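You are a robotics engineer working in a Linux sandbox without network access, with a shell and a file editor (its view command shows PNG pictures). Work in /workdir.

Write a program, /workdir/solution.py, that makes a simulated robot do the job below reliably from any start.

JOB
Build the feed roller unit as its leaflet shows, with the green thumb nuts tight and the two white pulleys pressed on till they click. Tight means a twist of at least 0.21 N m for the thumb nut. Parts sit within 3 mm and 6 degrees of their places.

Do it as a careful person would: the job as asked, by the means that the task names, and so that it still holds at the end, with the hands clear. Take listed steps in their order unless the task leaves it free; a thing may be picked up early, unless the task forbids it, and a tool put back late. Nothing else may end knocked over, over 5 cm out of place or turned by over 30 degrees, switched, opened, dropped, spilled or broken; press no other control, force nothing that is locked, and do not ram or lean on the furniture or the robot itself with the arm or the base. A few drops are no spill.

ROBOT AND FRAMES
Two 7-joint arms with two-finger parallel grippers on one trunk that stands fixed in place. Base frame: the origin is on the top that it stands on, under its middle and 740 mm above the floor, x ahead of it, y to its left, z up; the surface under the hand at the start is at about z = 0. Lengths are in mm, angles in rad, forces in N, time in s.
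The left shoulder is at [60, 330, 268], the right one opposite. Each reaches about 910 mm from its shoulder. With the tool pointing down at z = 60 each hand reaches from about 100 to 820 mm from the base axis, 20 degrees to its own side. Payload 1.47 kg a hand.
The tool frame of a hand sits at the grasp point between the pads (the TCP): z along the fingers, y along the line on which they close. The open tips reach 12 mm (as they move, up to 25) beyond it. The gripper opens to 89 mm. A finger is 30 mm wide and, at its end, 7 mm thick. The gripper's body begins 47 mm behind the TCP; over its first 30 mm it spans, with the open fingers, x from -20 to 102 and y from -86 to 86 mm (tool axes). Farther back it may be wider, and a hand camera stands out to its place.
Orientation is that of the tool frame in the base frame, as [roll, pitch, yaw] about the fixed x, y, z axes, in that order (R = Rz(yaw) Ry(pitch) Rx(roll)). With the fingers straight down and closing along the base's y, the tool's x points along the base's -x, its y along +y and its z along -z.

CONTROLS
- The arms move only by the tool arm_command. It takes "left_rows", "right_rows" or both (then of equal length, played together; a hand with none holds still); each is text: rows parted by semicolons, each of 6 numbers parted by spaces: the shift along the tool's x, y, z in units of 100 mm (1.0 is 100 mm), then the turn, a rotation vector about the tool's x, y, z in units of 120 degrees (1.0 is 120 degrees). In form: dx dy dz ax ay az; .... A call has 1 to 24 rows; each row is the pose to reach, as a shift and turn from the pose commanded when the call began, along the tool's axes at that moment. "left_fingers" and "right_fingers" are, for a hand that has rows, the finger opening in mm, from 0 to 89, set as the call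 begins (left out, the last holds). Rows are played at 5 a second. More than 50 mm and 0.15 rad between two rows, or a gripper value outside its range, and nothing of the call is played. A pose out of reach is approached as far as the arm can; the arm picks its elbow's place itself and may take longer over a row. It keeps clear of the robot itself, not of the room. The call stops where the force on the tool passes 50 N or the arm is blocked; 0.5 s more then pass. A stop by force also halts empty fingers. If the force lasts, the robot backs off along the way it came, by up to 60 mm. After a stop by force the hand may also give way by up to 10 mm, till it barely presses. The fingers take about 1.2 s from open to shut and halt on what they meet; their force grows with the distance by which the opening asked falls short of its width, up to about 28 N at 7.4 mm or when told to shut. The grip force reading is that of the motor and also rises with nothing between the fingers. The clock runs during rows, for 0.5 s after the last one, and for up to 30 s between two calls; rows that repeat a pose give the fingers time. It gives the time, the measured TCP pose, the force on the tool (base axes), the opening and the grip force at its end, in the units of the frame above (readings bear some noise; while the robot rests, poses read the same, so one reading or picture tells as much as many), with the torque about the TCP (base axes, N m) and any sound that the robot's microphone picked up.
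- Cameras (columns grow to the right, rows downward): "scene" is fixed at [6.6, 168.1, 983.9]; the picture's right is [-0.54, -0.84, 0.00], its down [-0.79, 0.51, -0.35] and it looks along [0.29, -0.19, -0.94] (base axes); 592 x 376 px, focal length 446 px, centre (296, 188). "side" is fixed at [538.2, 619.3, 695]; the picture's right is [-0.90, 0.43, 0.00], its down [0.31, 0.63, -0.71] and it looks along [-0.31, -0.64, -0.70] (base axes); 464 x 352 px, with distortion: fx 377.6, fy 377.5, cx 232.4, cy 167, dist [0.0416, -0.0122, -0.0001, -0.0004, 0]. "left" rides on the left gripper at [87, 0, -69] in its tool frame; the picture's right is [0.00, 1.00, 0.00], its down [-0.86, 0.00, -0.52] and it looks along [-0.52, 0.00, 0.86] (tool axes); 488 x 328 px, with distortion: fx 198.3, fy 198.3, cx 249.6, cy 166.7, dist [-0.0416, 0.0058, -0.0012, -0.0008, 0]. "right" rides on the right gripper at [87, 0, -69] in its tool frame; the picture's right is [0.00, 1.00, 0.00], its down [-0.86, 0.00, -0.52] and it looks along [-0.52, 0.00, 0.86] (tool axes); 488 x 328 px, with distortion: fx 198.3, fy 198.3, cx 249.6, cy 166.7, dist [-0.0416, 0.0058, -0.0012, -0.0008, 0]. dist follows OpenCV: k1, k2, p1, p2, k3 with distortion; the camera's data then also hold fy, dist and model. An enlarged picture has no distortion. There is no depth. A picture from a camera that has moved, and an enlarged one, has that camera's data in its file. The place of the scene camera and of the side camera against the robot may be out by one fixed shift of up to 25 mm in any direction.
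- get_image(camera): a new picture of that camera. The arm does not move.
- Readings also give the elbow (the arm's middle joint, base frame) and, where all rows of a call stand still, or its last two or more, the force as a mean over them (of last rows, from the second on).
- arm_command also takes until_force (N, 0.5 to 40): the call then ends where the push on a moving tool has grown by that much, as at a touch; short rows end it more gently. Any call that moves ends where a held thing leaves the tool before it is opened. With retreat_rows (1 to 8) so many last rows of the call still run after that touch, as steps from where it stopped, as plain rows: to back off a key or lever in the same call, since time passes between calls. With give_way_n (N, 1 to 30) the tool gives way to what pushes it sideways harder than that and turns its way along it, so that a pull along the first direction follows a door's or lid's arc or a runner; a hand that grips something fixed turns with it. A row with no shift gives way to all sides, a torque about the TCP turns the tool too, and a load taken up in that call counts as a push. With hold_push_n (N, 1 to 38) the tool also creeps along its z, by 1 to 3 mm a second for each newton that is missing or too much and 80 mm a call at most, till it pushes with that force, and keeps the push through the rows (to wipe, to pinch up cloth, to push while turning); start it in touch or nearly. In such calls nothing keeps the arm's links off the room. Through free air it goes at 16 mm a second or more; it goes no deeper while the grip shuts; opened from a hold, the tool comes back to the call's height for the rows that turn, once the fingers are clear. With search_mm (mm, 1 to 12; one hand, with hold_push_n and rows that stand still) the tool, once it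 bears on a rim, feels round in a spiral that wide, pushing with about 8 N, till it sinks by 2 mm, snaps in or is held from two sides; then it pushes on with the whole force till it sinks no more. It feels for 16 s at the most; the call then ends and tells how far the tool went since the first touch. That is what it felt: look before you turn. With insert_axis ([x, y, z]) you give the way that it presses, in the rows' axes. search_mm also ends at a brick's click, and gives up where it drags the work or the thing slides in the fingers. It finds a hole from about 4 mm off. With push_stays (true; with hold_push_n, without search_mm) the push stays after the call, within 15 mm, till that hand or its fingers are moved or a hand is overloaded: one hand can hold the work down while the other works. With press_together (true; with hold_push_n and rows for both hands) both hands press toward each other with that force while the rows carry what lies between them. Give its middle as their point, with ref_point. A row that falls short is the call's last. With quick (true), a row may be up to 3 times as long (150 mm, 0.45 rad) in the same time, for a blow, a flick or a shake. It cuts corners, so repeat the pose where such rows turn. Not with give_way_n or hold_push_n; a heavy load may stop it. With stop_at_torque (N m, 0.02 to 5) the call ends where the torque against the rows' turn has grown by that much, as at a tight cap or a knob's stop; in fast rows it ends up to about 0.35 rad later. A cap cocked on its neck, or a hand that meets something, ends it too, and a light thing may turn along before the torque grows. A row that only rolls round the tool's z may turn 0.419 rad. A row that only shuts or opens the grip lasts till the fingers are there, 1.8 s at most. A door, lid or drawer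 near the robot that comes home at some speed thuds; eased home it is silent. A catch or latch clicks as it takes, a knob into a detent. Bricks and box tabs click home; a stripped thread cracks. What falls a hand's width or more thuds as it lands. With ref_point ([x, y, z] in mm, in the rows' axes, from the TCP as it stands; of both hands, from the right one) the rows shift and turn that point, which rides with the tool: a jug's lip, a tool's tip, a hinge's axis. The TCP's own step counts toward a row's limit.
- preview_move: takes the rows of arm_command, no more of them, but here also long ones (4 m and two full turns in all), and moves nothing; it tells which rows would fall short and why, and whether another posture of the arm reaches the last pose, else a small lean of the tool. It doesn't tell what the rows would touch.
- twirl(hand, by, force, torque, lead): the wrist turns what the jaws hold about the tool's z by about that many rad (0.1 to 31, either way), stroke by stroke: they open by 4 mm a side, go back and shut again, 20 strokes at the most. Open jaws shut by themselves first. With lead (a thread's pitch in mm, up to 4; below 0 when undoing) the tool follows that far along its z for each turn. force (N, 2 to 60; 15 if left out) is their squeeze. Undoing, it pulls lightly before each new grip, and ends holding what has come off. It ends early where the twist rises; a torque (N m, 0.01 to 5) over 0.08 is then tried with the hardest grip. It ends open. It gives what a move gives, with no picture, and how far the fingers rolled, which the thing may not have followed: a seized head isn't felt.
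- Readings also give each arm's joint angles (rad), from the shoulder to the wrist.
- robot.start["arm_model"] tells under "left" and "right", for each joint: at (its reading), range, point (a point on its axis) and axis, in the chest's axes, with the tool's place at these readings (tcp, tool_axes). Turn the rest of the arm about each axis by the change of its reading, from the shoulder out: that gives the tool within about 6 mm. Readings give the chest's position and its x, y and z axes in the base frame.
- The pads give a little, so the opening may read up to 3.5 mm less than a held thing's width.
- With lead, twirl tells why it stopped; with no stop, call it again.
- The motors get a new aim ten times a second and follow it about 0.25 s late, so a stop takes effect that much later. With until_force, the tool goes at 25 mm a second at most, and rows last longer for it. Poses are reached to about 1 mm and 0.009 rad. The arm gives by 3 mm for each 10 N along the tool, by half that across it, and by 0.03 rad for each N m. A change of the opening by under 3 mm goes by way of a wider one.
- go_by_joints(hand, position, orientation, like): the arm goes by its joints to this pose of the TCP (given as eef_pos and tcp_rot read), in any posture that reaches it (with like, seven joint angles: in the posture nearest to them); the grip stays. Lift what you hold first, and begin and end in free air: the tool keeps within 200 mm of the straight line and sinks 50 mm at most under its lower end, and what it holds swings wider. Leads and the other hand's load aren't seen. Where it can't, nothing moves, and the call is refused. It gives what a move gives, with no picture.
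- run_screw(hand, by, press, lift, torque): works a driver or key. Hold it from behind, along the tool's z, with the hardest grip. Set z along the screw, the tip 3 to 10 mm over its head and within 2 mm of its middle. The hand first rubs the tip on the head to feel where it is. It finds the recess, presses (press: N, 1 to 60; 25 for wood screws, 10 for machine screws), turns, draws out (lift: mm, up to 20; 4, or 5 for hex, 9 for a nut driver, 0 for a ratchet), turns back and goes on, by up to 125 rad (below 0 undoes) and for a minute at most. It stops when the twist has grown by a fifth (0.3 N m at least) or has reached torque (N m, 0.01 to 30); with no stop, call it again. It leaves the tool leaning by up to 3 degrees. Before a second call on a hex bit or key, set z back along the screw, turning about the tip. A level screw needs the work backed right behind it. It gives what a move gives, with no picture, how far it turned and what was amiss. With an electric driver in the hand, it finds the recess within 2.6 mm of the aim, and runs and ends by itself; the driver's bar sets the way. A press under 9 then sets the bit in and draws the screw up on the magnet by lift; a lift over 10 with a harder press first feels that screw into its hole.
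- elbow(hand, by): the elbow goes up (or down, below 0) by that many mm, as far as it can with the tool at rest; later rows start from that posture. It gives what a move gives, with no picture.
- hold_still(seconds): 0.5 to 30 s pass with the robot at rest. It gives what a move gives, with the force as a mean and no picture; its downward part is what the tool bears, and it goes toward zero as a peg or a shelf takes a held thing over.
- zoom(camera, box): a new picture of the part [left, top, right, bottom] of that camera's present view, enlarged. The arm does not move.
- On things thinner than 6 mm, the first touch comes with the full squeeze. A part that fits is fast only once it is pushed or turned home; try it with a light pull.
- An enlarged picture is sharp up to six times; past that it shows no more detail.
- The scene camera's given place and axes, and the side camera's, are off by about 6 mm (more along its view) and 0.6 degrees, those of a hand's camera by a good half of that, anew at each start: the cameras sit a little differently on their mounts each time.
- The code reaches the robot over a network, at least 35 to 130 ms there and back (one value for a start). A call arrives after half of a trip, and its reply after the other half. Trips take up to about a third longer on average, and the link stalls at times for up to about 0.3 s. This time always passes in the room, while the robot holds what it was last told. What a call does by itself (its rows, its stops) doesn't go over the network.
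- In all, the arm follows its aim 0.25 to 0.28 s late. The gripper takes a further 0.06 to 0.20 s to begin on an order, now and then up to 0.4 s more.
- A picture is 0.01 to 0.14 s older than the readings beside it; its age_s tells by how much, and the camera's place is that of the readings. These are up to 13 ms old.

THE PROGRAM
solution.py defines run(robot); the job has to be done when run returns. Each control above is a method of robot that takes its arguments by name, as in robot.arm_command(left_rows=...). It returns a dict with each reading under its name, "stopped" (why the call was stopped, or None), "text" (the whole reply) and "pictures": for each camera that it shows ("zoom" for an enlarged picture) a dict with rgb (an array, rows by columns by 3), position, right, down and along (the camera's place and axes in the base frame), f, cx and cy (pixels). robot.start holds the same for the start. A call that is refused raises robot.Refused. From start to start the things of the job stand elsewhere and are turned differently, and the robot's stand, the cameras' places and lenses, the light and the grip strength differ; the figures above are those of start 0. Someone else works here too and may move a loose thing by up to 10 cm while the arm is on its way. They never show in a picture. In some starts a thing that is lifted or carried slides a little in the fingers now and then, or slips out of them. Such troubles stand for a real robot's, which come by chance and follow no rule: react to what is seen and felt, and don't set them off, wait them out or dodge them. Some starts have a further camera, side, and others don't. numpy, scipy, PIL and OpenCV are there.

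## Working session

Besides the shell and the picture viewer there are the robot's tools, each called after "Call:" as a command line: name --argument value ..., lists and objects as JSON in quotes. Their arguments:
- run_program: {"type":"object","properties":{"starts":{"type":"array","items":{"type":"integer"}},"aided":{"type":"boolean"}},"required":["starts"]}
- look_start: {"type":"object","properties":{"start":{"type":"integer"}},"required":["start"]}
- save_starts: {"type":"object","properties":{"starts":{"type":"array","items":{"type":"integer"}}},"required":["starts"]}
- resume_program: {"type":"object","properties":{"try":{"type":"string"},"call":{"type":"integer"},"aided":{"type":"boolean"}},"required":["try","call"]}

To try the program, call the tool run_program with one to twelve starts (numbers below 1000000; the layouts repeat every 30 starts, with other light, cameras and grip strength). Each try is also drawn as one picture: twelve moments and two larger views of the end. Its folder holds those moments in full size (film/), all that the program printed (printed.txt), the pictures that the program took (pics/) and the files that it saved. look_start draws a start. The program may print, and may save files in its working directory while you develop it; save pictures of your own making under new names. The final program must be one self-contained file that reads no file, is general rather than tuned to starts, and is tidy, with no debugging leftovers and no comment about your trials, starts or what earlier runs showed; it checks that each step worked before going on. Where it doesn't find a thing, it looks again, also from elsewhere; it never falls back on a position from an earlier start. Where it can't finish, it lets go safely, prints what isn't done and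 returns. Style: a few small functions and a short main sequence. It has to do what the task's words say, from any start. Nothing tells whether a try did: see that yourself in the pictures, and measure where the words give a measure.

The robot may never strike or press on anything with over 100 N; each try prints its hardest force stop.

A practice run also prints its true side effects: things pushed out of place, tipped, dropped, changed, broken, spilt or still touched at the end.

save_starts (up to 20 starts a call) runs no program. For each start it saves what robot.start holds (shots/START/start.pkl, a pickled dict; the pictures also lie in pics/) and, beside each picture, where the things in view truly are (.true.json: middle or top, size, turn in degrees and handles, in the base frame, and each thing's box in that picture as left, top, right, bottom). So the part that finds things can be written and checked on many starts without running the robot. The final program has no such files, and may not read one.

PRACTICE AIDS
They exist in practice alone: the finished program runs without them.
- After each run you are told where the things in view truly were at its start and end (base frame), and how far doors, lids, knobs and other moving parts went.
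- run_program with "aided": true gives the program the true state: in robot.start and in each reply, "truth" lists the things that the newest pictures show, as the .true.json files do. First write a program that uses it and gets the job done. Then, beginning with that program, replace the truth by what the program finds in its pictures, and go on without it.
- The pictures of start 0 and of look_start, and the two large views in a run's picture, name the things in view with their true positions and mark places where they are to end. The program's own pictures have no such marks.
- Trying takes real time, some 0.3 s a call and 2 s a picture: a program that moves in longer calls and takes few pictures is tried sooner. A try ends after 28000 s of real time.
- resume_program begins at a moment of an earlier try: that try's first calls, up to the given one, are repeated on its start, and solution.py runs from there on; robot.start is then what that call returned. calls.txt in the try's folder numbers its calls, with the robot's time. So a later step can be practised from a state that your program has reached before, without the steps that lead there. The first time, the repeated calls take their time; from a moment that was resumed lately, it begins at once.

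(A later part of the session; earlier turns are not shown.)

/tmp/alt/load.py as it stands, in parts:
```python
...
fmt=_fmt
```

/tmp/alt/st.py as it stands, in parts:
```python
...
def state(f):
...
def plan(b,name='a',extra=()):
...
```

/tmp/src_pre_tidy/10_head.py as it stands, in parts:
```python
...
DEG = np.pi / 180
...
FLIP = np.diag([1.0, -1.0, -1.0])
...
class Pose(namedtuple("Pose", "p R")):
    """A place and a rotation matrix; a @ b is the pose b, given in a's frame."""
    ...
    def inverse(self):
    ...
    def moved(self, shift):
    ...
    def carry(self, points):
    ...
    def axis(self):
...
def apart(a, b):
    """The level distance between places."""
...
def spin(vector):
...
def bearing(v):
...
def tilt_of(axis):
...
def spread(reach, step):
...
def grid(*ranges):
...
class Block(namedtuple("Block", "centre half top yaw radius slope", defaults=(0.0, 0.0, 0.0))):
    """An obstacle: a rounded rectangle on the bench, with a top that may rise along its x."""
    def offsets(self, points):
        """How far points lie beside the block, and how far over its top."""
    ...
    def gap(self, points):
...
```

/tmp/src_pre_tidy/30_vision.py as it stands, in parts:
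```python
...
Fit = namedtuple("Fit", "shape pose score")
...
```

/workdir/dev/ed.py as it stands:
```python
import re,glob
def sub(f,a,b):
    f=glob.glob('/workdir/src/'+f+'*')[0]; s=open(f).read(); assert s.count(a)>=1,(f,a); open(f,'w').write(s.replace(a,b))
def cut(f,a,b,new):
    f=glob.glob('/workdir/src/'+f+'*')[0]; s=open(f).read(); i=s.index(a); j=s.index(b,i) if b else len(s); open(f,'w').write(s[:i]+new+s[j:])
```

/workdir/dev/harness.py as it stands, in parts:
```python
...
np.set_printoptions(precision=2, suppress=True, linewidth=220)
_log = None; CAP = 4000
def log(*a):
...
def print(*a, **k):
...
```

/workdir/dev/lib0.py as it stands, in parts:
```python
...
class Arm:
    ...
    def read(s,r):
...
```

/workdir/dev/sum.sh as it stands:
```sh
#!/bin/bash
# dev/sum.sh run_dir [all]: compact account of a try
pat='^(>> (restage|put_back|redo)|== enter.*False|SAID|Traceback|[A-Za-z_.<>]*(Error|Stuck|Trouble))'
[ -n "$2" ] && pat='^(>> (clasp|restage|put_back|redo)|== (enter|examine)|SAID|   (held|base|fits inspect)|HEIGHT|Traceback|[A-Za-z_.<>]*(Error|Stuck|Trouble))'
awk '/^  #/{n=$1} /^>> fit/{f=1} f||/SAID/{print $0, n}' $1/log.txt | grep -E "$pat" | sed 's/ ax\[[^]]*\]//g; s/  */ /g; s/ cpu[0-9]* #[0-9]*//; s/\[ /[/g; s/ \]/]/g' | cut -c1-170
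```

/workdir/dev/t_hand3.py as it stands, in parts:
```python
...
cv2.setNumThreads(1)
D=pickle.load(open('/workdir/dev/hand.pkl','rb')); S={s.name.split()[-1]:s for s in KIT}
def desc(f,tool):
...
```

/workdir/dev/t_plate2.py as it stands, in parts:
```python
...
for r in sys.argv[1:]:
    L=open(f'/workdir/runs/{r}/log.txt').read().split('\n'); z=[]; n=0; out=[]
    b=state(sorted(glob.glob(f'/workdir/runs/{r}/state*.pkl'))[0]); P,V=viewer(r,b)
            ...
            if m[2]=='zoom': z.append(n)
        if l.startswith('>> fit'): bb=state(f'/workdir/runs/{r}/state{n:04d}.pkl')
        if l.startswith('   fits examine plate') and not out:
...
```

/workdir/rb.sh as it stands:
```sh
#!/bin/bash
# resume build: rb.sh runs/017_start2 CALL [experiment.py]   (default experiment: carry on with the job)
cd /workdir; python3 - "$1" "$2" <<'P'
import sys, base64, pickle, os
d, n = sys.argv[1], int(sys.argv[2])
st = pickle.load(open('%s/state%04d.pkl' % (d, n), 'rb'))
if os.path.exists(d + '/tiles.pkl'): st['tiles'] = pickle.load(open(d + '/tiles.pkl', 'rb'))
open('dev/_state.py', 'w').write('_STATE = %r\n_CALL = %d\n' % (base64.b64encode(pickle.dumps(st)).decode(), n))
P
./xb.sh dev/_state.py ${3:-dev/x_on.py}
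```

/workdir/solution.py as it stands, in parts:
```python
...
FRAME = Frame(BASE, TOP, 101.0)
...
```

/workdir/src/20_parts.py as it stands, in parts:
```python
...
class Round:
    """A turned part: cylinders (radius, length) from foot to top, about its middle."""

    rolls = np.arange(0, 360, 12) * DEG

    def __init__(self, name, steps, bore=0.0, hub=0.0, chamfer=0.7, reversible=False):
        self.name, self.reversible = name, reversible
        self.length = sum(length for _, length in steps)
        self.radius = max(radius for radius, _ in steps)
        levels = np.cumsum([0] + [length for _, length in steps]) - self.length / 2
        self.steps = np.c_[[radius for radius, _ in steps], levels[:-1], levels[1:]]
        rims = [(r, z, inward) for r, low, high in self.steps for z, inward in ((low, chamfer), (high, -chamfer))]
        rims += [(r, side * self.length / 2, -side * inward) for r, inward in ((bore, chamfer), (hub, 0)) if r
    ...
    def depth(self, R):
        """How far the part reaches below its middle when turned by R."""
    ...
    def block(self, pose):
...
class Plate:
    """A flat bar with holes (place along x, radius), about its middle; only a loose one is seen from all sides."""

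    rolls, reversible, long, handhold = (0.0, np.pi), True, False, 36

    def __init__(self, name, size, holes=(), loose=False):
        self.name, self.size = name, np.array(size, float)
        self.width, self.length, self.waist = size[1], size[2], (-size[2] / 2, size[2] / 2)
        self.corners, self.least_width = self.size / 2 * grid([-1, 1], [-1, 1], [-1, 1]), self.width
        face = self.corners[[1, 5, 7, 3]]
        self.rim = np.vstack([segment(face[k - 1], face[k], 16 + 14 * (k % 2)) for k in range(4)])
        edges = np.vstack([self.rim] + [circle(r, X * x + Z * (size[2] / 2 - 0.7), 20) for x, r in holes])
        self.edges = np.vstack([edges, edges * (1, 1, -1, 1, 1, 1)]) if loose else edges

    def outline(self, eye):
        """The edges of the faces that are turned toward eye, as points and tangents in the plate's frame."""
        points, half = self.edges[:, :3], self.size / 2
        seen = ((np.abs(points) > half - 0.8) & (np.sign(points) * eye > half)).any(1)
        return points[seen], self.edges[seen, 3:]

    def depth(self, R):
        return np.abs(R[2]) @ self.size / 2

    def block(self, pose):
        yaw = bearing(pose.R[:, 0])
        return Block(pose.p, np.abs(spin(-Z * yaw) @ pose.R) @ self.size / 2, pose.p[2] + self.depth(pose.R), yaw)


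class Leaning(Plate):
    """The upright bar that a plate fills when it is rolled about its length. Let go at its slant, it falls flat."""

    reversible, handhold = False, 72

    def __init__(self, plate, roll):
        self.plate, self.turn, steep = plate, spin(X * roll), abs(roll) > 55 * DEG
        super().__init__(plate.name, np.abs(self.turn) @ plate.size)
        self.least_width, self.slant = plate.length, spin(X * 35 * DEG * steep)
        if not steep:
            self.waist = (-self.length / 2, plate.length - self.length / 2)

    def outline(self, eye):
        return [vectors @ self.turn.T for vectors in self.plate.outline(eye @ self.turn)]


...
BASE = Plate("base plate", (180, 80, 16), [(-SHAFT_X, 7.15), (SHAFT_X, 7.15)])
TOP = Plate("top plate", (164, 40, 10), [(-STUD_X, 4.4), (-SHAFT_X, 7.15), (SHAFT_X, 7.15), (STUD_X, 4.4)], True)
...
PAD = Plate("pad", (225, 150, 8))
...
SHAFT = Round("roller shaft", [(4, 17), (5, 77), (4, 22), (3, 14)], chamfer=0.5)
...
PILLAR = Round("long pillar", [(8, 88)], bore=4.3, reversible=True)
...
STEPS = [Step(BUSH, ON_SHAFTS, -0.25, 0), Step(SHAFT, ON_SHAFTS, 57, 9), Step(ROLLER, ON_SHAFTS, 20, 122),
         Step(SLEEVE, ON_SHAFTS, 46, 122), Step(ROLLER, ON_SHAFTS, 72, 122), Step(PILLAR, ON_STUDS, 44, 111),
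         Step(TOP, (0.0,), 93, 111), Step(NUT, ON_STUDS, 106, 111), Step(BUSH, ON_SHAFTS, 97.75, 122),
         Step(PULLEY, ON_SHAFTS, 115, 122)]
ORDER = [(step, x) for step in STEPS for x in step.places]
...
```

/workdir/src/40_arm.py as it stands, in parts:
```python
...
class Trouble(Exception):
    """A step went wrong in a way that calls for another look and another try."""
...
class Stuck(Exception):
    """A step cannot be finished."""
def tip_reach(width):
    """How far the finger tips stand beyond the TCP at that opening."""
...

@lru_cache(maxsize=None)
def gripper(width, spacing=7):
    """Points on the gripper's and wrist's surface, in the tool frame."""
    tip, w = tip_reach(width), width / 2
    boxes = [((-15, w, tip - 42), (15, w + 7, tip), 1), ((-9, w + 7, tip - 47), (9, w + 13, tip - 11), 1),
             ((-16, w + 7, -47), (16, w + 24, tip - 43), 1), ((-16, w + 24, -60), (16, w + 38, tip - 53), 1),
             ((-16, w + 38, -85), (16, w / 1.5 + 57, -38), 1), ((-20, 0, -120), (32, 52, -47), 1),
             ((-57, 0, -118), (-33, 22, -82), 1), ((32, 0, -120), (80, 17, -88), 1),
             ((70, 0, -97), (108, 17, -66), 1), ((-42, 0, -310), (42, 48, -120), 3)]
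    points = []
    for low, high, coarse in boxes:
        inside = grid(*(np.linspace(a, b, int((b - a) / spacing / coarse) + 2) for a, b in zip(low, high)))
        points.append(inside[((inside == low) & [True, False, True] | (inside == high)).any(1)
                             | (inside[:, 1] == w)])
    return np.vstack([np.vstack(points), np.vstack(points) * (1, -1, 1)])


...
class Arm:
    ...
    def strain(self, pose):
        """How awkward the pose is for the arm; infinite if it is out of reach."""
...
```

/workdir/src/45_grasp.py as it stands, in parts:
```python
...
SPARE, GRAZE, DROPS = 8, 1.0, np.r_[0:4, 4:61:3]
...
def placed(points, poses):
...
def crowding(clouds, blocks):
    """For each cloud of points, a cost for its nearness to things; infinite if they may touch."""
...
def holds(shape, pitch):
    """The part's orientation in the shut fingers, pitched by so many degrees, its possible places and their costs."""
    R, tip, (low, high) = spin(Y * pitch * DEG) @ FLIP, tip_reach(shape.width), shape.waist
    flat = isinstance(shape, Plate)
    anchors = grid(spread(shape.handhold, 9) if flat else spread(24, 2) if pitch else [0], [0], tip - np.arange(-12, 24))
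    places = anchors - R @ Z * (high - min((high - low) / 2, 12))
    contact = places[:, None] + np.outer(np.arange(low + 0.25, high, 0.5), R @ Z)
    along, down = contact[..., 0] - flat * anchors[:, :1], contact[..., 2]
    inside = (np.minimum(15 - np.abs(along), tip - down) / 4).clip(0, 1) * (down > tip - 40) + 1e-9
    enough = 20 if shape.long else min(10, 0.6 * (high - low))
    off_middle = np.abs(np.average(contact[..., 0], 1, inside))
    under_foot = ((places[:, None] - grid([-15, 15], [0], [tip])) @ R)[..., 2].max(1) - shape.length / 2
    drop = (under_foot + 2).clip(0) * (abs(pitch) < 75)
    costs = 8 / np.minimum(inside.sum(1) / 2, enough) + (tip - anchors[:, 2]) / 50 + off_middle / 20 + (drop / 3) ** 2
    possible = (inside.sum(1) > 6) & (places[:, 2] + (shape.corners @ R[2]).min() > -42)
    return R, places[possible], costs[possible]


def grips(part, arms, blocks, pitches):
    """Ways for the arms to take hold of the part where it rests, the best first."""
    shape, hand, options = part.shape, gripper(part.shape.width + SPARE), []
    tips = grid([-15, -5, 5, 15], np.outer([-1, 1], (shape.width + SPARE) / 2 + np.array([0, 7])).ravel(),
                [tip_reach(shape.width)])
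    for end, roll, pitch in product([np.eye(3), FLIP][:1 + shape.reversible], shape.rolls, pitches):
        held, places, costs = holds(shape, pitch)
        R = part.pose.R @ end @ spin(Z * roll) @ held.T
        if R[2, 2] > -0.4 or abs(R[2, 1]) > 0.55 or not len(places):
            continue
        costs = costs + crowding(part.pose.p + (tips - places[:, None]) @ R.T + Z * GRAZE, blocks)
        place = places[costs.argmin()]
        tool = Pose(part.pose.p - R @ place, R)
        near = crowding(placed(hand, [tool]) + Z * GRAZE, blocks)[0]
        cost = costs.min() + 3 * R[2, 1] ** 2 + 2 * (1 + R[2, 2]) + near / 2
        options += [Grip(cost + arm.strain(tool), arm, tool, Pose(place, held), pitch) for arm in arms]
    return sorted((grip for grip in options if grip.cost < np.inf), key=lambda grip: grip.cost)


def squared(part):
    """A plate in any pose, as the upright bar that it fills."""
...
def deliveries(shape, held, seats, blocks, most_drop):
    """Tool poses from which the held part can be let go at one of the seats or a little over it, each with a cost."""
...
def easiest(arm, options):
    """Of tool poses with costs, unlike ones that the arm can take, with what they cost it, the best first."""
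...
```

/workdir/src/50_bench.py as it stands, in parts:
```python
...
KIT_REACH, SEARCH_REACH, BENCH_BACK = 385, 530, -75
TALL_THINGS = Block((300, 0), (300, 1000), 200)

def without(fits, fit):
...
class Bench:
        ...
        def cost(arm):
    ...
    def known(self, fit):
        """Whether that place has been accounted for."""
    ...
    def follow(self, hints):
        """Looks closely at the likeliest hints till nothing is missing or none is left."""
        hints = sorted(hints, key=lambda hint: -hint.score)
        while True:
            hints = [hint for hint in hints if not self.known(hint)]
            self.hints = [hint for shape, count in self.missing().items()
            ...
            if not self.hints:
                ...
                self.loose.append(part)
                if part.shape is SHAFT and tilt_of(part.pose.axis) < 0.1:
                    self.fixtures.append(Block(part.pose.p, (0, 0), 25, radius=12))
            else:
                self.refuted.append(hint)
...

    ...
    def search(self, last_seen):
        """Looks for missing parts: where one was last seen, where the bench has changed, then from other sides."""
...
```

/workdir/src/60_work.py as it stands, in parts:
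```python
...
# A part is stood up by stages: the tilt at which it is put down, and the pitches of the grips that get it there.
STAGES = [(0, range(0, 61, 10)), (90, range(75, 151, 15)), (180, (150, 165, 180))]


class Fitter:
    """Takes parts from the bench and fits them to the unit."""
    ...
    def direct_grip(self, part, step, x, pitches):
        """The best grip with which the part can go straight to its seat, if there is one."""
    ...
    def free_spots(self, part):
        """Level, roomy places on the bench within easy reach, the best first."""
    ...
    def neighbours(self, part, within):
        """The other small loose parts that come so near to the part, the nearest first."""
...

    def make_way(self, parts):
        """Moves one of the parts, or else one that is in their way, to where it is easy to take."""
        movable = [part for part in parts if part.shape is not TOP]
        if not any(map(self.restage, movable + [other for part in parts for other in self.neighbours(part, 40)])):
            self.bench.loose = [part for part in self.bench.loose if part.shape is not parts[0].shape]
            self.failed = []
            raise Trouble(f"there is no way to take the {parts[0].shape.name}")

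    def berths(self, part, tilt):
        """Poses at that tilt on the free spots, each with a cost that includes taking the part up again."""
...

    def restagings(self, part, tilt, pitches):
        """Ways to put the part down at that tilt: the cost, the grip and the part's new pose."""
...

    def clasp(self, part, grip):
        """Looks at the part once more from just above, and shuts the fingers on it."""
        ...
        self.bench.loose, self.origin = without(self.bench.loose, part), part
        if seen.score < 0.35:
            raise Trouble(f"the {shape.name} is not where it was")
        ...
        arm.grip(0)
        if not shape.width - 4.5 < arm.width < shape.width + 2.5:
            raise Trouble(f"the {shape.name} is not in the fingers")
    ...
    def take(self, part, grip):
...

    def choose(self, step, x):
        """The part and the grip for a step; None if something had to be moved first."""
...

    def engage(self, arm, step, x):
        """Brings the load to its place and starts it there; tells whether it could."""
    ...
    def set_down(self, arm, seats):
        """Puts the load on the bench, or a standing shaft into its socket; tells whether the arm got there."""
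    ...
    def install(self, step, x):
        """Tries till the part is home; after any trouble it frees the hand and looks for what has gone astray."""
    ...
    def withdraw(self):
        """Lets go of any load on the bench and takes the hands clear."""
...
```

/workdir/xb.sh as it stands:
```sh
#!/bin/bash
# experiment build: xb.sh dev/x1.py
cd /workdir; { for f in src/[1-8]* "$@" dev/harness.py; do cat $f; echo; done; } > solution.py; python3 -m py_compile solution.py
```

View /workdir/v/a.png

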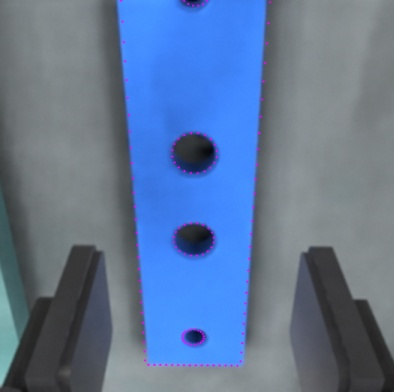

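```bash
cd /workdir; python3 - <<'E'
import sys; sys.path.insert(0,'/workdir/dev')
from ed import *
sub('60','if seen.score < 0.35:','if seen.score < (0.2 if isinstance(shape, Plate) else 0.35):')
sub('60','shape.width - 4.5 < arm.width','shape.least_width - 4.5 < arm.width')
cut('60','    def make_way(','    def berths(','''    def make_way(self, parts):
        """Moves one of the parts, or one that is in their way, to where it is easy to take."""
        others = [other for part in parts for other in self.neighbours(part, 40)]
        if not any(map(self.restage, others + parts if parts[0].shape is TOP else parts + others)):
            self.bench.loose = [part for part in self.bench.loose if part.shape is not parts[0].shape]
            self.failed = []
            raise Trouble(f"there is no way to take the {parts[0].shape.name}")

''')
cut('60','    def restagings(','    def clasp(','''    def beds(self, part):
        """Poses on free stretches of the bench from which a squared plate comes to lie flat, each with a cost."""
        shape = part.shape
        poses = [Pose(spot, spin(Z * azimuth)) for spot in self.free_spots(part)[:12]
                 for azimuth in np.arange(0, 360, 15) * DEG]
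        costs = crowding(placed(grid(spread(88, 8), spread(40, 8), [PAD.length + 0.5]), poses), self.bench.blocks(part))
        return [(costs[k], poses[k] @ Pose(Z * shape.depth(shape.slant), shape.slant))
                for k in costs.argsort()[:40] if costs[k] < np.inf]

    def restagings(self, part, tilt, pitches):
        """Ways to put the part down at that tilt: the cost, the grip and the part's new pose."""
        kinds, options, blocks = {}, [], self.bench.blocks(part)
        for grip in self.grips(part, {sign * pitch for pitch in pitches for sign in (-1, 1)}):
            kinds.setdefault((grip.arm, *grip.held.p, grip.pitch), grip)
        if not kinds:
            return []
        berths = self.beds(part) if isinstance(part.shape, Leaning) else self.berths(part, tilt)
        for (onward, berth), grip in product(berths, list(kinds.values())[:9]):
            seat = berth @ Pose(0 * X, spin(Z * np.pi * (grip.pitch > 0)))
            if grip.arm.strain(seat @ grip.held.inverse()) < np.inf:
                ways = easiest(grip.arm, deliveries(part.shape, grip.held, [seat], blocks, 13))
                options += [(grip.cost + cost + onward, grip, seat) for cost, _ in ways]
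        return options

    def restage(self, part):
        """Sets the part on a free spot as it is best taken, or a stage nearer to that; tells whether it could."""
        shape = part.shape
        if shape is TOP:
            self.bench.loose, part = without(self.bench.loose, part), squared(part)
        for tilt, pitches in STAGES.get(shape, STANDING_UP):
            options = self.restagings(part, tilt, pitches)
            if options:
                _, grip, seat = min(options, key=lambda option: option[0])
                self.take(part, grip)
                if not self.set_down(grip.arm, [seat]):
                    raise Trouble(f"the {shape.name} cannot be put down as planned")
                self.bench.search(self.origin._replace(shape=shape))
                return True
        return False

''')
sub('60','''STAGES = [(0, range(0, 61, 10)), (90, range(75, 151, 15)), (180, (150, 165, 180))]
''','''STANDING_UP = [(0, range(0, 61, 10)), (90, range(75, 151, 15)), (180, (150, 165, 180))]
STAGES = {SHAFT: STANDING_UP[1:2], TOP: [(0, range(0, 71, 10))]}
''')
cut('60','    def choose(','    def engage(','''    def stock(self, shape):
        """The loose parts of that shape, searched for if none is known."""
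        for searches in range(3):
            if searches:
                self.bench.search(None)
            parts = [part for part in self.bench.loose if part.shape is shape]
            if parts:
                return parts
        raise Stuck(f"no {shape.name} is to be found")

    def readiest(self, parts, step, x):
        """Of the parts that suit the step, the one that goes most easily straight to the seat, with its grip."""
        shape = step.shape
        parts = [part for part in parts if part.shape is shape and not (shape is TOP and self.neighbours(part, 2))]
        for pitches in ([0], (-70, *range(-60, 61, 15), 70))[:1 + (shape.long or shape is TOP)]:
            options = [(grip.cost - part.pose.p[2] / 10, part, grip) for part in parts
                       for grip in [self.direct_grip(part, step, x, pitches)] if grip]
            if options:
                return min(options, key=lambda option: option[0])[1:]
        return None

    def choose(self, step, x):
        """The part and the grip for a step, or None if something had to be moved. What lies on the unit goes first."""
        parts, plate = self.stock(step.shape), BASE.block(self.bench.base)
        strays = [part for part in self.bench.loose if plate.offsets(part.pose.p)[0] < 5 and part.shape is not TOP]
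        choice = self.readiest(strays, step, x)
        if not choice and any(map(self.restage, strays)):
            return None
        return choice or self.readiest(parts, step, x) or self.make_way(sorted(parts, key=lambda p: -p.pose.axis[2]))

''')
sub('50','''                if part.shape is SHAFT and tilt_of(part.pose.axis) < 0.1:
                    self.fixtures.append(Block(part.pose.p, (0, 0), 25, radius=12))
''','''                if part.shape in HOLDERS and tilt_of(part.pose.axis) < 0.1:
                    self.fixtures.append(Block(part.pose.p, (0, 0), 25, radius=HOLDERS[part.shape]))
''')
sub('50','''TALL_THINGS =''','''HOLDERS = {SHAFT: 12, PILLAR: 4}  # the radius of the socket or peg that a standing long part leaves behind
TALL_THINGS =''')
E
cd dev; cat > t_plate3.py <<'E'
from st import *
b=state('/workdir/runs/031_start86/state0654.pkl'); F=Fitter(b)
print(fmt(b.loose))
b.loose=[f for f in b.loose if f.shape is not TOP]
part=Fit(TOP,Pose(*pickle.load(open('/tmp/p86.pkl','rb'))),1); b.loose.append(part); plan(b)
t=time.time(); print(F.readiest([part],STEPS[6],0), fmt(F.neighbours(part,40)), time.time()-t)
b.loose=without(b.loose,part); sq=squared(part); print(sq.shape.size,sq.shape.waist)
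for g in F.grips(sq,range(-70,71,10))[:6]: print(fmt(g))
o=sorted(F.restagings(sq,0,range(0,71,10)),key=lambda o:o[0]); print(len(o),time.time()-t)
for c,g,s in o[:3]: print(c,fmt(g),s.p,bearing(s.R[:,0])/DEG)
b=state('/workdir/runs/031_start67/state0271.pkl'); F=Fitter(b)
part=[p for p in b.loose if apart(p.pose.p,b.base.p)<30][0]
o=sorted(F.restagings(part,*STANDING_UP[0]),key=lambda o:o[0]); print(len(o))
for c,g,s in o[:2]: print(c,fmt(g),s.p)
E
python3 t_plate3.py
```

```text
[pulley [ 206.5 -170.7   15.6] t0/-163 s0.82 | nut [  79.5 -229.3    7.5] t0/-97 s0.78 | pulley [ 384.3 -148.7    7.5] t0/-165 s0.87 | nut [286.4  39.3   8. ] t0/142 s0.74 | bush [196.6 305.5   8.3] t0/37 s0.91 | plate [330.8 -39.8   4.1] t0/164 s0.75 | bush [268.3 -66.2  12.3] t92/176 s0.63]
None [bush [268.3 -66.2  12.3] t92/176 s0.63 | nut [286.4  39.3   8. ] t0/142 s0.74] 0.002242565155029297
[164.    34.57  36.1 ] (np.float64(-18.048895460214666), np.float64(-8.048895460214666))
0 0.2108151912689209
549
5.0987005782991535 grip 3.3 right pitch -20 tool [ 263.1 -268.2   46.8] tilt 3 yaw 102 held [-1.6  0.  26.7] [220.   -50.27  17.25]
5.0987005782991535 grip 3.3 right pitch -20 tool [ 263.1 -268.2   46.8] tilt 3 yaw 102 held [-1.6  0.  26.7] [220.   -50.27  17.25]
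```

```bash
cd /workdir/dev; cat > t_plate4.py <<'E'
from st import *
b=state('/workdir/runs/031_start86/state0654.pkl'); F=Fitter(b)
b.loose=[f for f in b.loose if f.shape is not TOP]
part=Fit(TOP,Pose(*pickle.load(open('/tmp/p86.pkl','rb'))),1); sq=squared(part); shape=sq.shape
blocks=b.blocks(); hand=gripper(shape.width+SPARE)
print(sq.pose)
for roll in shape.rolls:
  for pitch in (0,20,40,60,70):
    held,places,costs=holds(shape,pitch); R=sq.pose.R@spin(Z*roll)@held.T
    res=[]
    for pl,c in zip(places,costs):
        tool=Pose(sq.pose.p-R@pl,R); pts=tool.carry(hand)+Z*GRAZE
        g=[2*pts[:,2].min()]+[k.gap(pts).min() for k in blocks]
        res.append((min(g),np.argmin(g),c,tool.p.round(),[a.strain(tool) for a in b.arms]))
    res.sort(key=lambda r:-r[0]); r=res[0] if res else None
    print(roll,pitch,len(places),r and (round(r[0],1),'floor' if r[1]==0 else (np.round(blocks[r[1]-1].centre[:2]),round(blocks[r[1]-1].top)),round(r[2],1),r[3],np.round(r[4],1)))
E
python3 t_plate4.py
```

```text
Pose(p=array([290.14, -66.59,  18.1 ]), R=array([[-0.09,  1.  ,  0.  ],
       [-1.  , -0.09,  0.  ],
       [ 0.  ,  0.  ,  1.  ]]))
0.0 0 408 (np.float64(5.3), (array([286.,  39.]), 16), np.float64(5.0), array([296.,   5.,  26.]), array([0. , 0.6]))
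0.0 20 153 (np.float64(-5.6), (array([213., -24.]), 98), np.float64(4.6), array([295., -14.,  43.]), array([0. , 0.5]))
0.0 40 0 None
0.0 60 0 None
0.0 70 0 None
3.141592653589793 0 408 (np.float64(5.3), (array([286.,  39.]), 16), np.float64(5.0), array([296.,   5.,  26.]), array([0.4, 0. ]))
3.141592653589793 20 153 (np.float64(-4.9), (array([ 213., -107.]), 103), np.float64(4.7), array([ 286., -109.,   46.]), array([0.5, 0. ]))
3.141592653589793 40 0 None
3.141592653589793 60 0 None
3.141592653589793 70 0 None
```

```bash
cd /workdir; python3 - <<'E'
import sys; sys.path.insert(0,'/workdir/dev')
from ed import *
cut('45','@lru_cache(maxsize=None)\ndef holds','    inside =','''@lru_cache(maxsize=None)
def holds(shape, pitch, handhold):
    """The part's orientation in the shut fingers, pitched by so many degrees, its possible places and their costs."""
    R, tip, (low, high) = spin(Y * pitch * DEG) @ FLIP, tip_reach(shape.width), shape.waist
    anchors = grid(spread(24, 2) if pitch else [0], [0], tip - np.arange(-12, 24))
    places = anchors - R @ (handhold, 0, high - min((high - low) / 2, 12))
    contact = places[:, None] + grid([handhold], [0], np.arange(low + 0.25, high, 0.5)) @ R.T
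    along, down = contact[..., 0], contact[..., 2]
''')
sub('45','off_middle = np.abs(np.average(contact[..., 0], 1, inside))','off_middle = np.abs(np.average(along, 1, inside)) + abs(handhold)')
sub('45','''    for end, roll, pitch in product([np.eye(3), FLIP][:1 + shape.reversible], shape.rolls, pitches):
        held, places, costs = holds(shape, pitch)
''','''    ends = [np.eye(3), FLIP][:1 + shape.reversible]
    for end, roll, pitch, handhold in product(ends, shape.rolls, pitches, shape.handholds):
        held, places, costs = holds(shape, pitch, handhold)
''')
sub('20','''rolls, reversible, long, handhold = (0.0, np.pi), True, False, 36''','''rolls, handholds, reversible, long = (0.0, np.pi), spread(36, 9), True, False''')
sub('20','''reversible, handhold = False, 72''','''handholds, reversible = spread(78, 6), False''')
sub('20','''    rolls = np.arange(0, 360, 12) * DEG
''','''    rolls, handholds = np.arange(0, 360, 12) * DEG, (0.0,)
''')
E
cd dev; python3 t_plate3.py; cat > t_plate5.py <<'E'
from st import *
for r in sys.argv[1:]:
    L=open(f'/workdir/runs/{r}/log.txt').read(); i=L.index('>> fit top plate'); n=int(re.findall(r'\n  #(\d+)',L[:i])[-1])
    b=state(f'/workdir/runs/{r}/state{n:04d}.pkl'); F=Fitter(b); t=time.time()
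    c=F.readiest(b.loose,STEPS[6],0); print(r[9:],c and fmt(c[1]),'|',re.search(r'>> clasp (\w+).* (grip.*)',L[i:]).groups(),round(time.time()-t,1))
E
python3 t_plate5.py 031_start{86,76,75,70,62,67,84,85,72,74,60,61}
```

```text
[pulley [ 206.5 -170.7   15.6] t0/-163 s0.82 | nut [  79.5 -229.3    7.5] t0/-97 s0.78 | pulley [ 384.3 -148.7    7.5] t0/-165 s0.87 | nut [286.4  39.3   8. ] t0/142 s0.74 | bush [196.6 305.5   8.3] t0/37 s0.91 | plate [330.8 -39.8   4.1] t0/164 s0.75 | bush [268.3 -66.2  12.3] t92/176 s0.63]
None [bush [268.3 -66.2  12.3] t92/176 s0.63 | nut [286.4  39.3   8. ] t0/142 s0.74] 0.0018315315246582031
[164.    34.57  36.1 ] (np.float64(-18.048895460214666), np.float64(-8.048895460214666))
grip 8.8 right pitch 30 tool [294.9 -11.4  31.4] tilt 30 yaw 85 held [-41.3   0.   39.3]
grip 8.9 right pitch 30 tool [295.4  -5.4  31.3] tilt 30 yaw 85 held [-46.5   0.   42.3]
grip 8.9 right pitch 20 tool [295.5  -4.   31.2] tilt 20 yaw 85 held [-54.5   0.   33.9]
grip 9.1 right pitch 30 tool [295.9   0.6  31.3] tilt 30 yaw 85 held [-51.7   0.   45.3]
grip 9.1 left pitch -40 tool [295.2  -8.3  32. ] tilt 40 yaw -95 held [35.8  0.  48.3]
grip 9.2 left pitch -50 tool [295.   -9.7  30.8] tilt 50 yaw -95 held [26.8  0.  52. ]
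178 6.940129518508911
9.204360035203381 grip 8.9 right pitch 20 tool [295.5  -4.   31.2] tilt 20 yaw 85 held [-54.5   0.   33.9] [ 320.   -280.68   26.05] -45.000000000000014
9.415587298450722 grip 8.9 right pitch 20 tool [295.5  -4.   31.2] tilt 20 yaw 85 held [-54.5   0.   33.9] [ 320.   -280.68   26.05] -30.000000000000004
9.514519116568898 grip 9.3 right pitch 20 tool [295.  -10.   31.2] tilt 20 yaw 85 held [-48.8   0.   31.9] [ 320.   -280.68   26.05] -45.000000000000014
549
5.0987005782991535 grip 3.3 right pitch -20 tool [ 263.1 -268.2   46.8] tilt 3 yaw 102 held [-1.6  0.  26.7] [220.   -50.27  17.25]
5.0987005782991535 grip 3.3 right pitch -20 tool [ 263.1 -268.2   46.8] tilt 3 yaw 102 held [-1.6  0.  26.7] [220.   -50.27  17.25]
86 grip 3.4 right pitch 0 tool [330.7 -39.8  27.3] tilt 0 yaw 90 held [ 0.   0.  23.1] | ('plate', 'grip 3.4 right pitch 0 tool [330.7 -39.8  27.3] tilt 0 yaw 90 held [ 0.   0.  23.1]') 0.2
76 grip 4.0 left pitch 0 tool [382.2 410.6  26.4] tilt 0 yaw 90 held [ 0.   0.  22.1] | ('plate', 'grip 4.0 left pitch 0 tool [382.2 410.6  26.4] tilt 0 yaw 90 held [ 0.   0.  22.1]') 0.2
75 grip 2.9 left pitch 0 tool [408.   22.5  26.9] tilt 0 yaw 73 held [ 0.   0.  22.1] | ('plate', 'grip 2.9 left pitch 0 tool [408.   22.5  26.9] tilt 0 yaw 73 held [ 0.   0.  22.1]') 0.2
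70 grip 3.3 left pitch 0 tool [363.9 128.6  27.1] tilt 0 yaw -85 held [ 0.   0.  23.1] | ('plate', 'grip 3.3 left pitch 0 tool [363.9 128.6  27.1] tilt 0 yaw -85 held [ 0.   0.  23.1]') 0.2
62 grip 3.7 right pitch 0 tool [ 359.5 -209.9   27.3] tilt 0 yaw 88 held [ 0.   0.  23.1] | ('plate', 'grip 3.7 right pitch 0 tool [ 359.5 -209.9   27.3] tilt 0 yaw 88 held [ 0.   0.  23.1]') 0.2
67 grip 4.7 right pitch 0 tool [ 382.3 -280.8   27.2] tilt 0 yaw 90 held [-9.   0.  23.1] | ('plate', 'grip 4.8 right pitch 0 tool [ 382.3 -289.8   27.2] tilt 0 yaw 90 held [ 0.   0.  23.1]') 0.2
84 grip 3.2 right pitch 0 tool [355.8 -44.3  27. ] tilt 0 yaw 82 held [ 0.   0.  23.1] | ('plate', 'grip 3.2 right pitch 0 tool [355.8 -44.3  27. ] tilt 0 yaw 82 held [ 0.   0.  23.1]') 0.2
85 grip 3.1 left pitch 0 tool [413.1 113.3  27.1] tilt 0 yaw 69 held [ 0.   0.  23.1] | ('plate', 'grip 3.1 left pitch 0 tool [413.1 113.3  27.1] tilt 0 yaw 69 held [ 0.   0.  23.1]') 0.2
72 None | ('nut', 'grip 1.5 right pitch 0 tool [342.1 -38.5  42.9] tilt 0 yaw 0 held [ 0.   0.  24.9]') 0.0
74 None | ('bush', 'grip 6.0 right pitch 120 tool [383.4 -98.9  38. ] tilt 60 yaw 108 held [-9.9  0.  20.9]') 0.0
60 None | ('nut', 'grip 3.3 left pitch 10 tool [377.   -1.5  33.8] tilt 10 yaw 12 held [12.5  0.  23.9]') 0.0
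61 None | ('nut', 'grip 3.1 right pitch 10 tool [ 391.7 -100.9   36.4] tilt 10 yaw 84 held [ 8.5  0.  25.9]') 0.0
```

```bash
cd /workdir; cat dev/x_on.py; ls dev/x*.py; cat > dev/x_plate.py <<'E'

# ---- injected drops of the top plate near the unit
_DROPS = [0]; _NDROP = 3; _rng = np.random.default_rng()
_bring = Fitter.bring
def _dropping(self, arm, seats, over, most_drop):
    if arm.load.shape is TOP and _DROPS[0] < _NDROP and seats[0].p[2] > 90:
        _DROPS[0] += 1
        off = np.array([_rng.uniform(15, 100), _rng.uniform(-30, 30), 0]); turn = _rng.uniform(-.4, .4)
        tool = _bring(self, arm, [Pose(s.p + off + 60 * Z, spin(Z * turn) @ s.R) for s in seats], 20, 60)
        log('SAID injected drop', off.round(), round(turn, 2), tool is not None)
        arm.grip(80)
    return _bring(self, arm, seats, over, most_drop)
Fitter.bring = _dropping
E
cat > dev/x_top.py <<'E'

def experiment(robot, b):
    f = Fitter(b)
    try:
        for step, x in ORDER[len(b.done):13]: f.install(step, x)
    except Stuck as e: print('Given up', e)
    f.withdraw()
E
cat dev/x_top.py > dev/x_tmp.py; ./rb.sh runs/031_start86 802 dev/x_tmp.py
```

```text
def experiment(robot, bench):
    fitter = Fitter(bench)
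    bench.search(None)
    try:
        for step, x in ORDER[len(bench.done):]:
            fitter.install(step, x)
    except Stuck as reason: print('given up', reason)
    fitter.withdraw()
dev/x1.py
dev/x2.py
dev/x3.py
dev/x_common.py
dev/x_d1.py
dev/x_drop.py
dev/x_ent.py
dev/x_land.py
dev/x_low.py
dev/x_map.py
dev/x_map2.py
dev/x_on.py
dev/x_truth.py
```

Call:
resume_program --try "031_start86" --call 802

```text
start 86: the program ran to its end; ended at 1825 s after 42 calls; force stops 0; side effects: none; picture: runs/032_start86/film.png
truly, at the start (base frame, mm): bronze bush middle [500.0, 210.0, 9.0], turned 160.0 degrees; roller shaft middle [332.0, 102.0, 75.0], turned 90.0 degrees; feed roller middle [116.0, -26.0, 11.0], turned -39.0 degrees; feed roller middle [-13.0, 151.0, 11.0], turned 16.0 degrees; short sleeve middle [307.0, 278.0, 15.0], turned -142.0 degrees; long pillar middle [332.0, 214.0, 52.0], turned 90.0 degrees; bronze bush middle [195.0, 306.0, 9.0], turned 104.0 degrees; bronze bush middle [392.0, -97.0, 9.0], turned -106.0 degrees; roller shaft middle [332.0, -182.0, 75.0], turned 90.0 degrees; feed roller middle [277.0, -261.0, 19.0], turned 137.0 degrees; feed roller middle [183.0, -322.0, 16.0], turned 54.0 degrees; short sleeve middle [4.0, -232.0, 15.0], turned 26.0 degrees; long pillar middle [332.0, -294.0, 52.0], turned 90.0 degrees; bronze bush middle [458.0, -351.0, 9.0], turned 35.0 degrees; top plate middle [332.0, -40.0, 5.0], turned -90.0 degrees; thumb nut middle [287.0, 39.0, 8.0], turned -25.0 degrees
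truly, at the end (base frame, mm): bronze bush middle [211.0, -57.0, 16.0], turned -4.0 degrees; roller shaft middle [211.0, -57.0, 73.0], turned 73.0 degrees; feed roller middle [211.0, -57.0, 36.0], turned -77.0 degrees; feed roller middle [213.0, -23.0, 88.0], turned -73.0 degrees; short sleeve middle [213.0, -23.0, 62.0], turned 152.0 degrees; long pillar middle [212.0, -106.0, 60.0], turned 68.0 degrees; bronze bush middle [195.0, 306.0, 9.0], turned 104.0 degrees; bronze bush middle [289.0, -86.0, 10.0], turned -48.0 degrees; roller shaft middle [213.0, -23.0, 73.0], turned -23.0 degrees; feed roller middle [212.0, -23.0, 36.0], turned 60.0 degrees; feed roller middle [211.0, -57.0, 88.0], turned -16.0 degrees; short sleeve middle [211.0, -57.0, 62.0], turned -167.0 degrees; long pillar middle [211.0, 26.0, 60.0], turned 109.0 degrees; bronze bush middle [212.0, -23.0, 16.0], turned 29.0 degrees; top plate middle [211.0, -40.0, 109.0], turned 90.0 degrees; thumb nut middle [287.0, 39.0, 8.0], turned -25.0 degrees
done 13 calls 844 clock 1825.2 real 230 cpu 114
```

```bash
cd /workdir; dev/sum.sh runs/032_start86 all; ls -la solution.py dev/x_plate.py; for f in src/[1-8]*; do cat $f; echo; done > /tmp/final.py; python3 -m py_compile /tmp/final.py && echo compiles; awk 'length>120{print FILENAME":"FNR": "length}' src/*
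```

```text
== examine plate [120. -6. 5.] t0/0 s0.46 -> plate [117.5 -4.8 36.5] t15/27 s0.67 #816
>> clasp plate [117.5 -4.8 36.5] t15/27 s0.67 grip 1.9 right pitch 0 tool [122.5 -2.3 56.8] tilt 15 yaw 147 held [0. 0. 21.1] #816
 held [-0.26 -0. 20.99] -> [-0.32 -1.02 -0.] [-0. -0.19 0.05] #829
== enter right [211.8 -39.4 129.6] 23.00 -> True #832
 base frame [210.7 -40.1 7.6] t0/0 s0.82 shift 0.2 #842
 fits inspect plate [210.6 -40.1 108.9] t0/22 s0.73 #842
HEIGHT top plate [-0.12 -0.26 0.12] #842
SAID done 13 calls 844 clock 1825.2 real 230 cpu 114 #844
-rw-r--r-- 1 agent agent    672 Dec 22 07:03 dev/x_plate.py
-rw-r--r-- 1 agent agent 813984 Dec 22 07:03 solution.py
compiles
```

```bash
cd /workdir; sed -i 's/CAP = 4000/CAP = 5200/' dev/harness.py
./xb.sh dev/x_plate.py; tail -c 300 solution.py
```

```text
E))))
        else: _run(ROBOT)
    except Exception:
        log(_tb.format_exc()); print(_tb.format_exc().strip().split('\n')[-1][:200])
    print('done', len(BENCH[-1].done) if BENCH else 0, 'calls', ROBOT.n, 'clock', ROBOT.clock, 'real %.0f' % (_tm.time() - t), 'cpu %.0f' % _tm.process_time())
```

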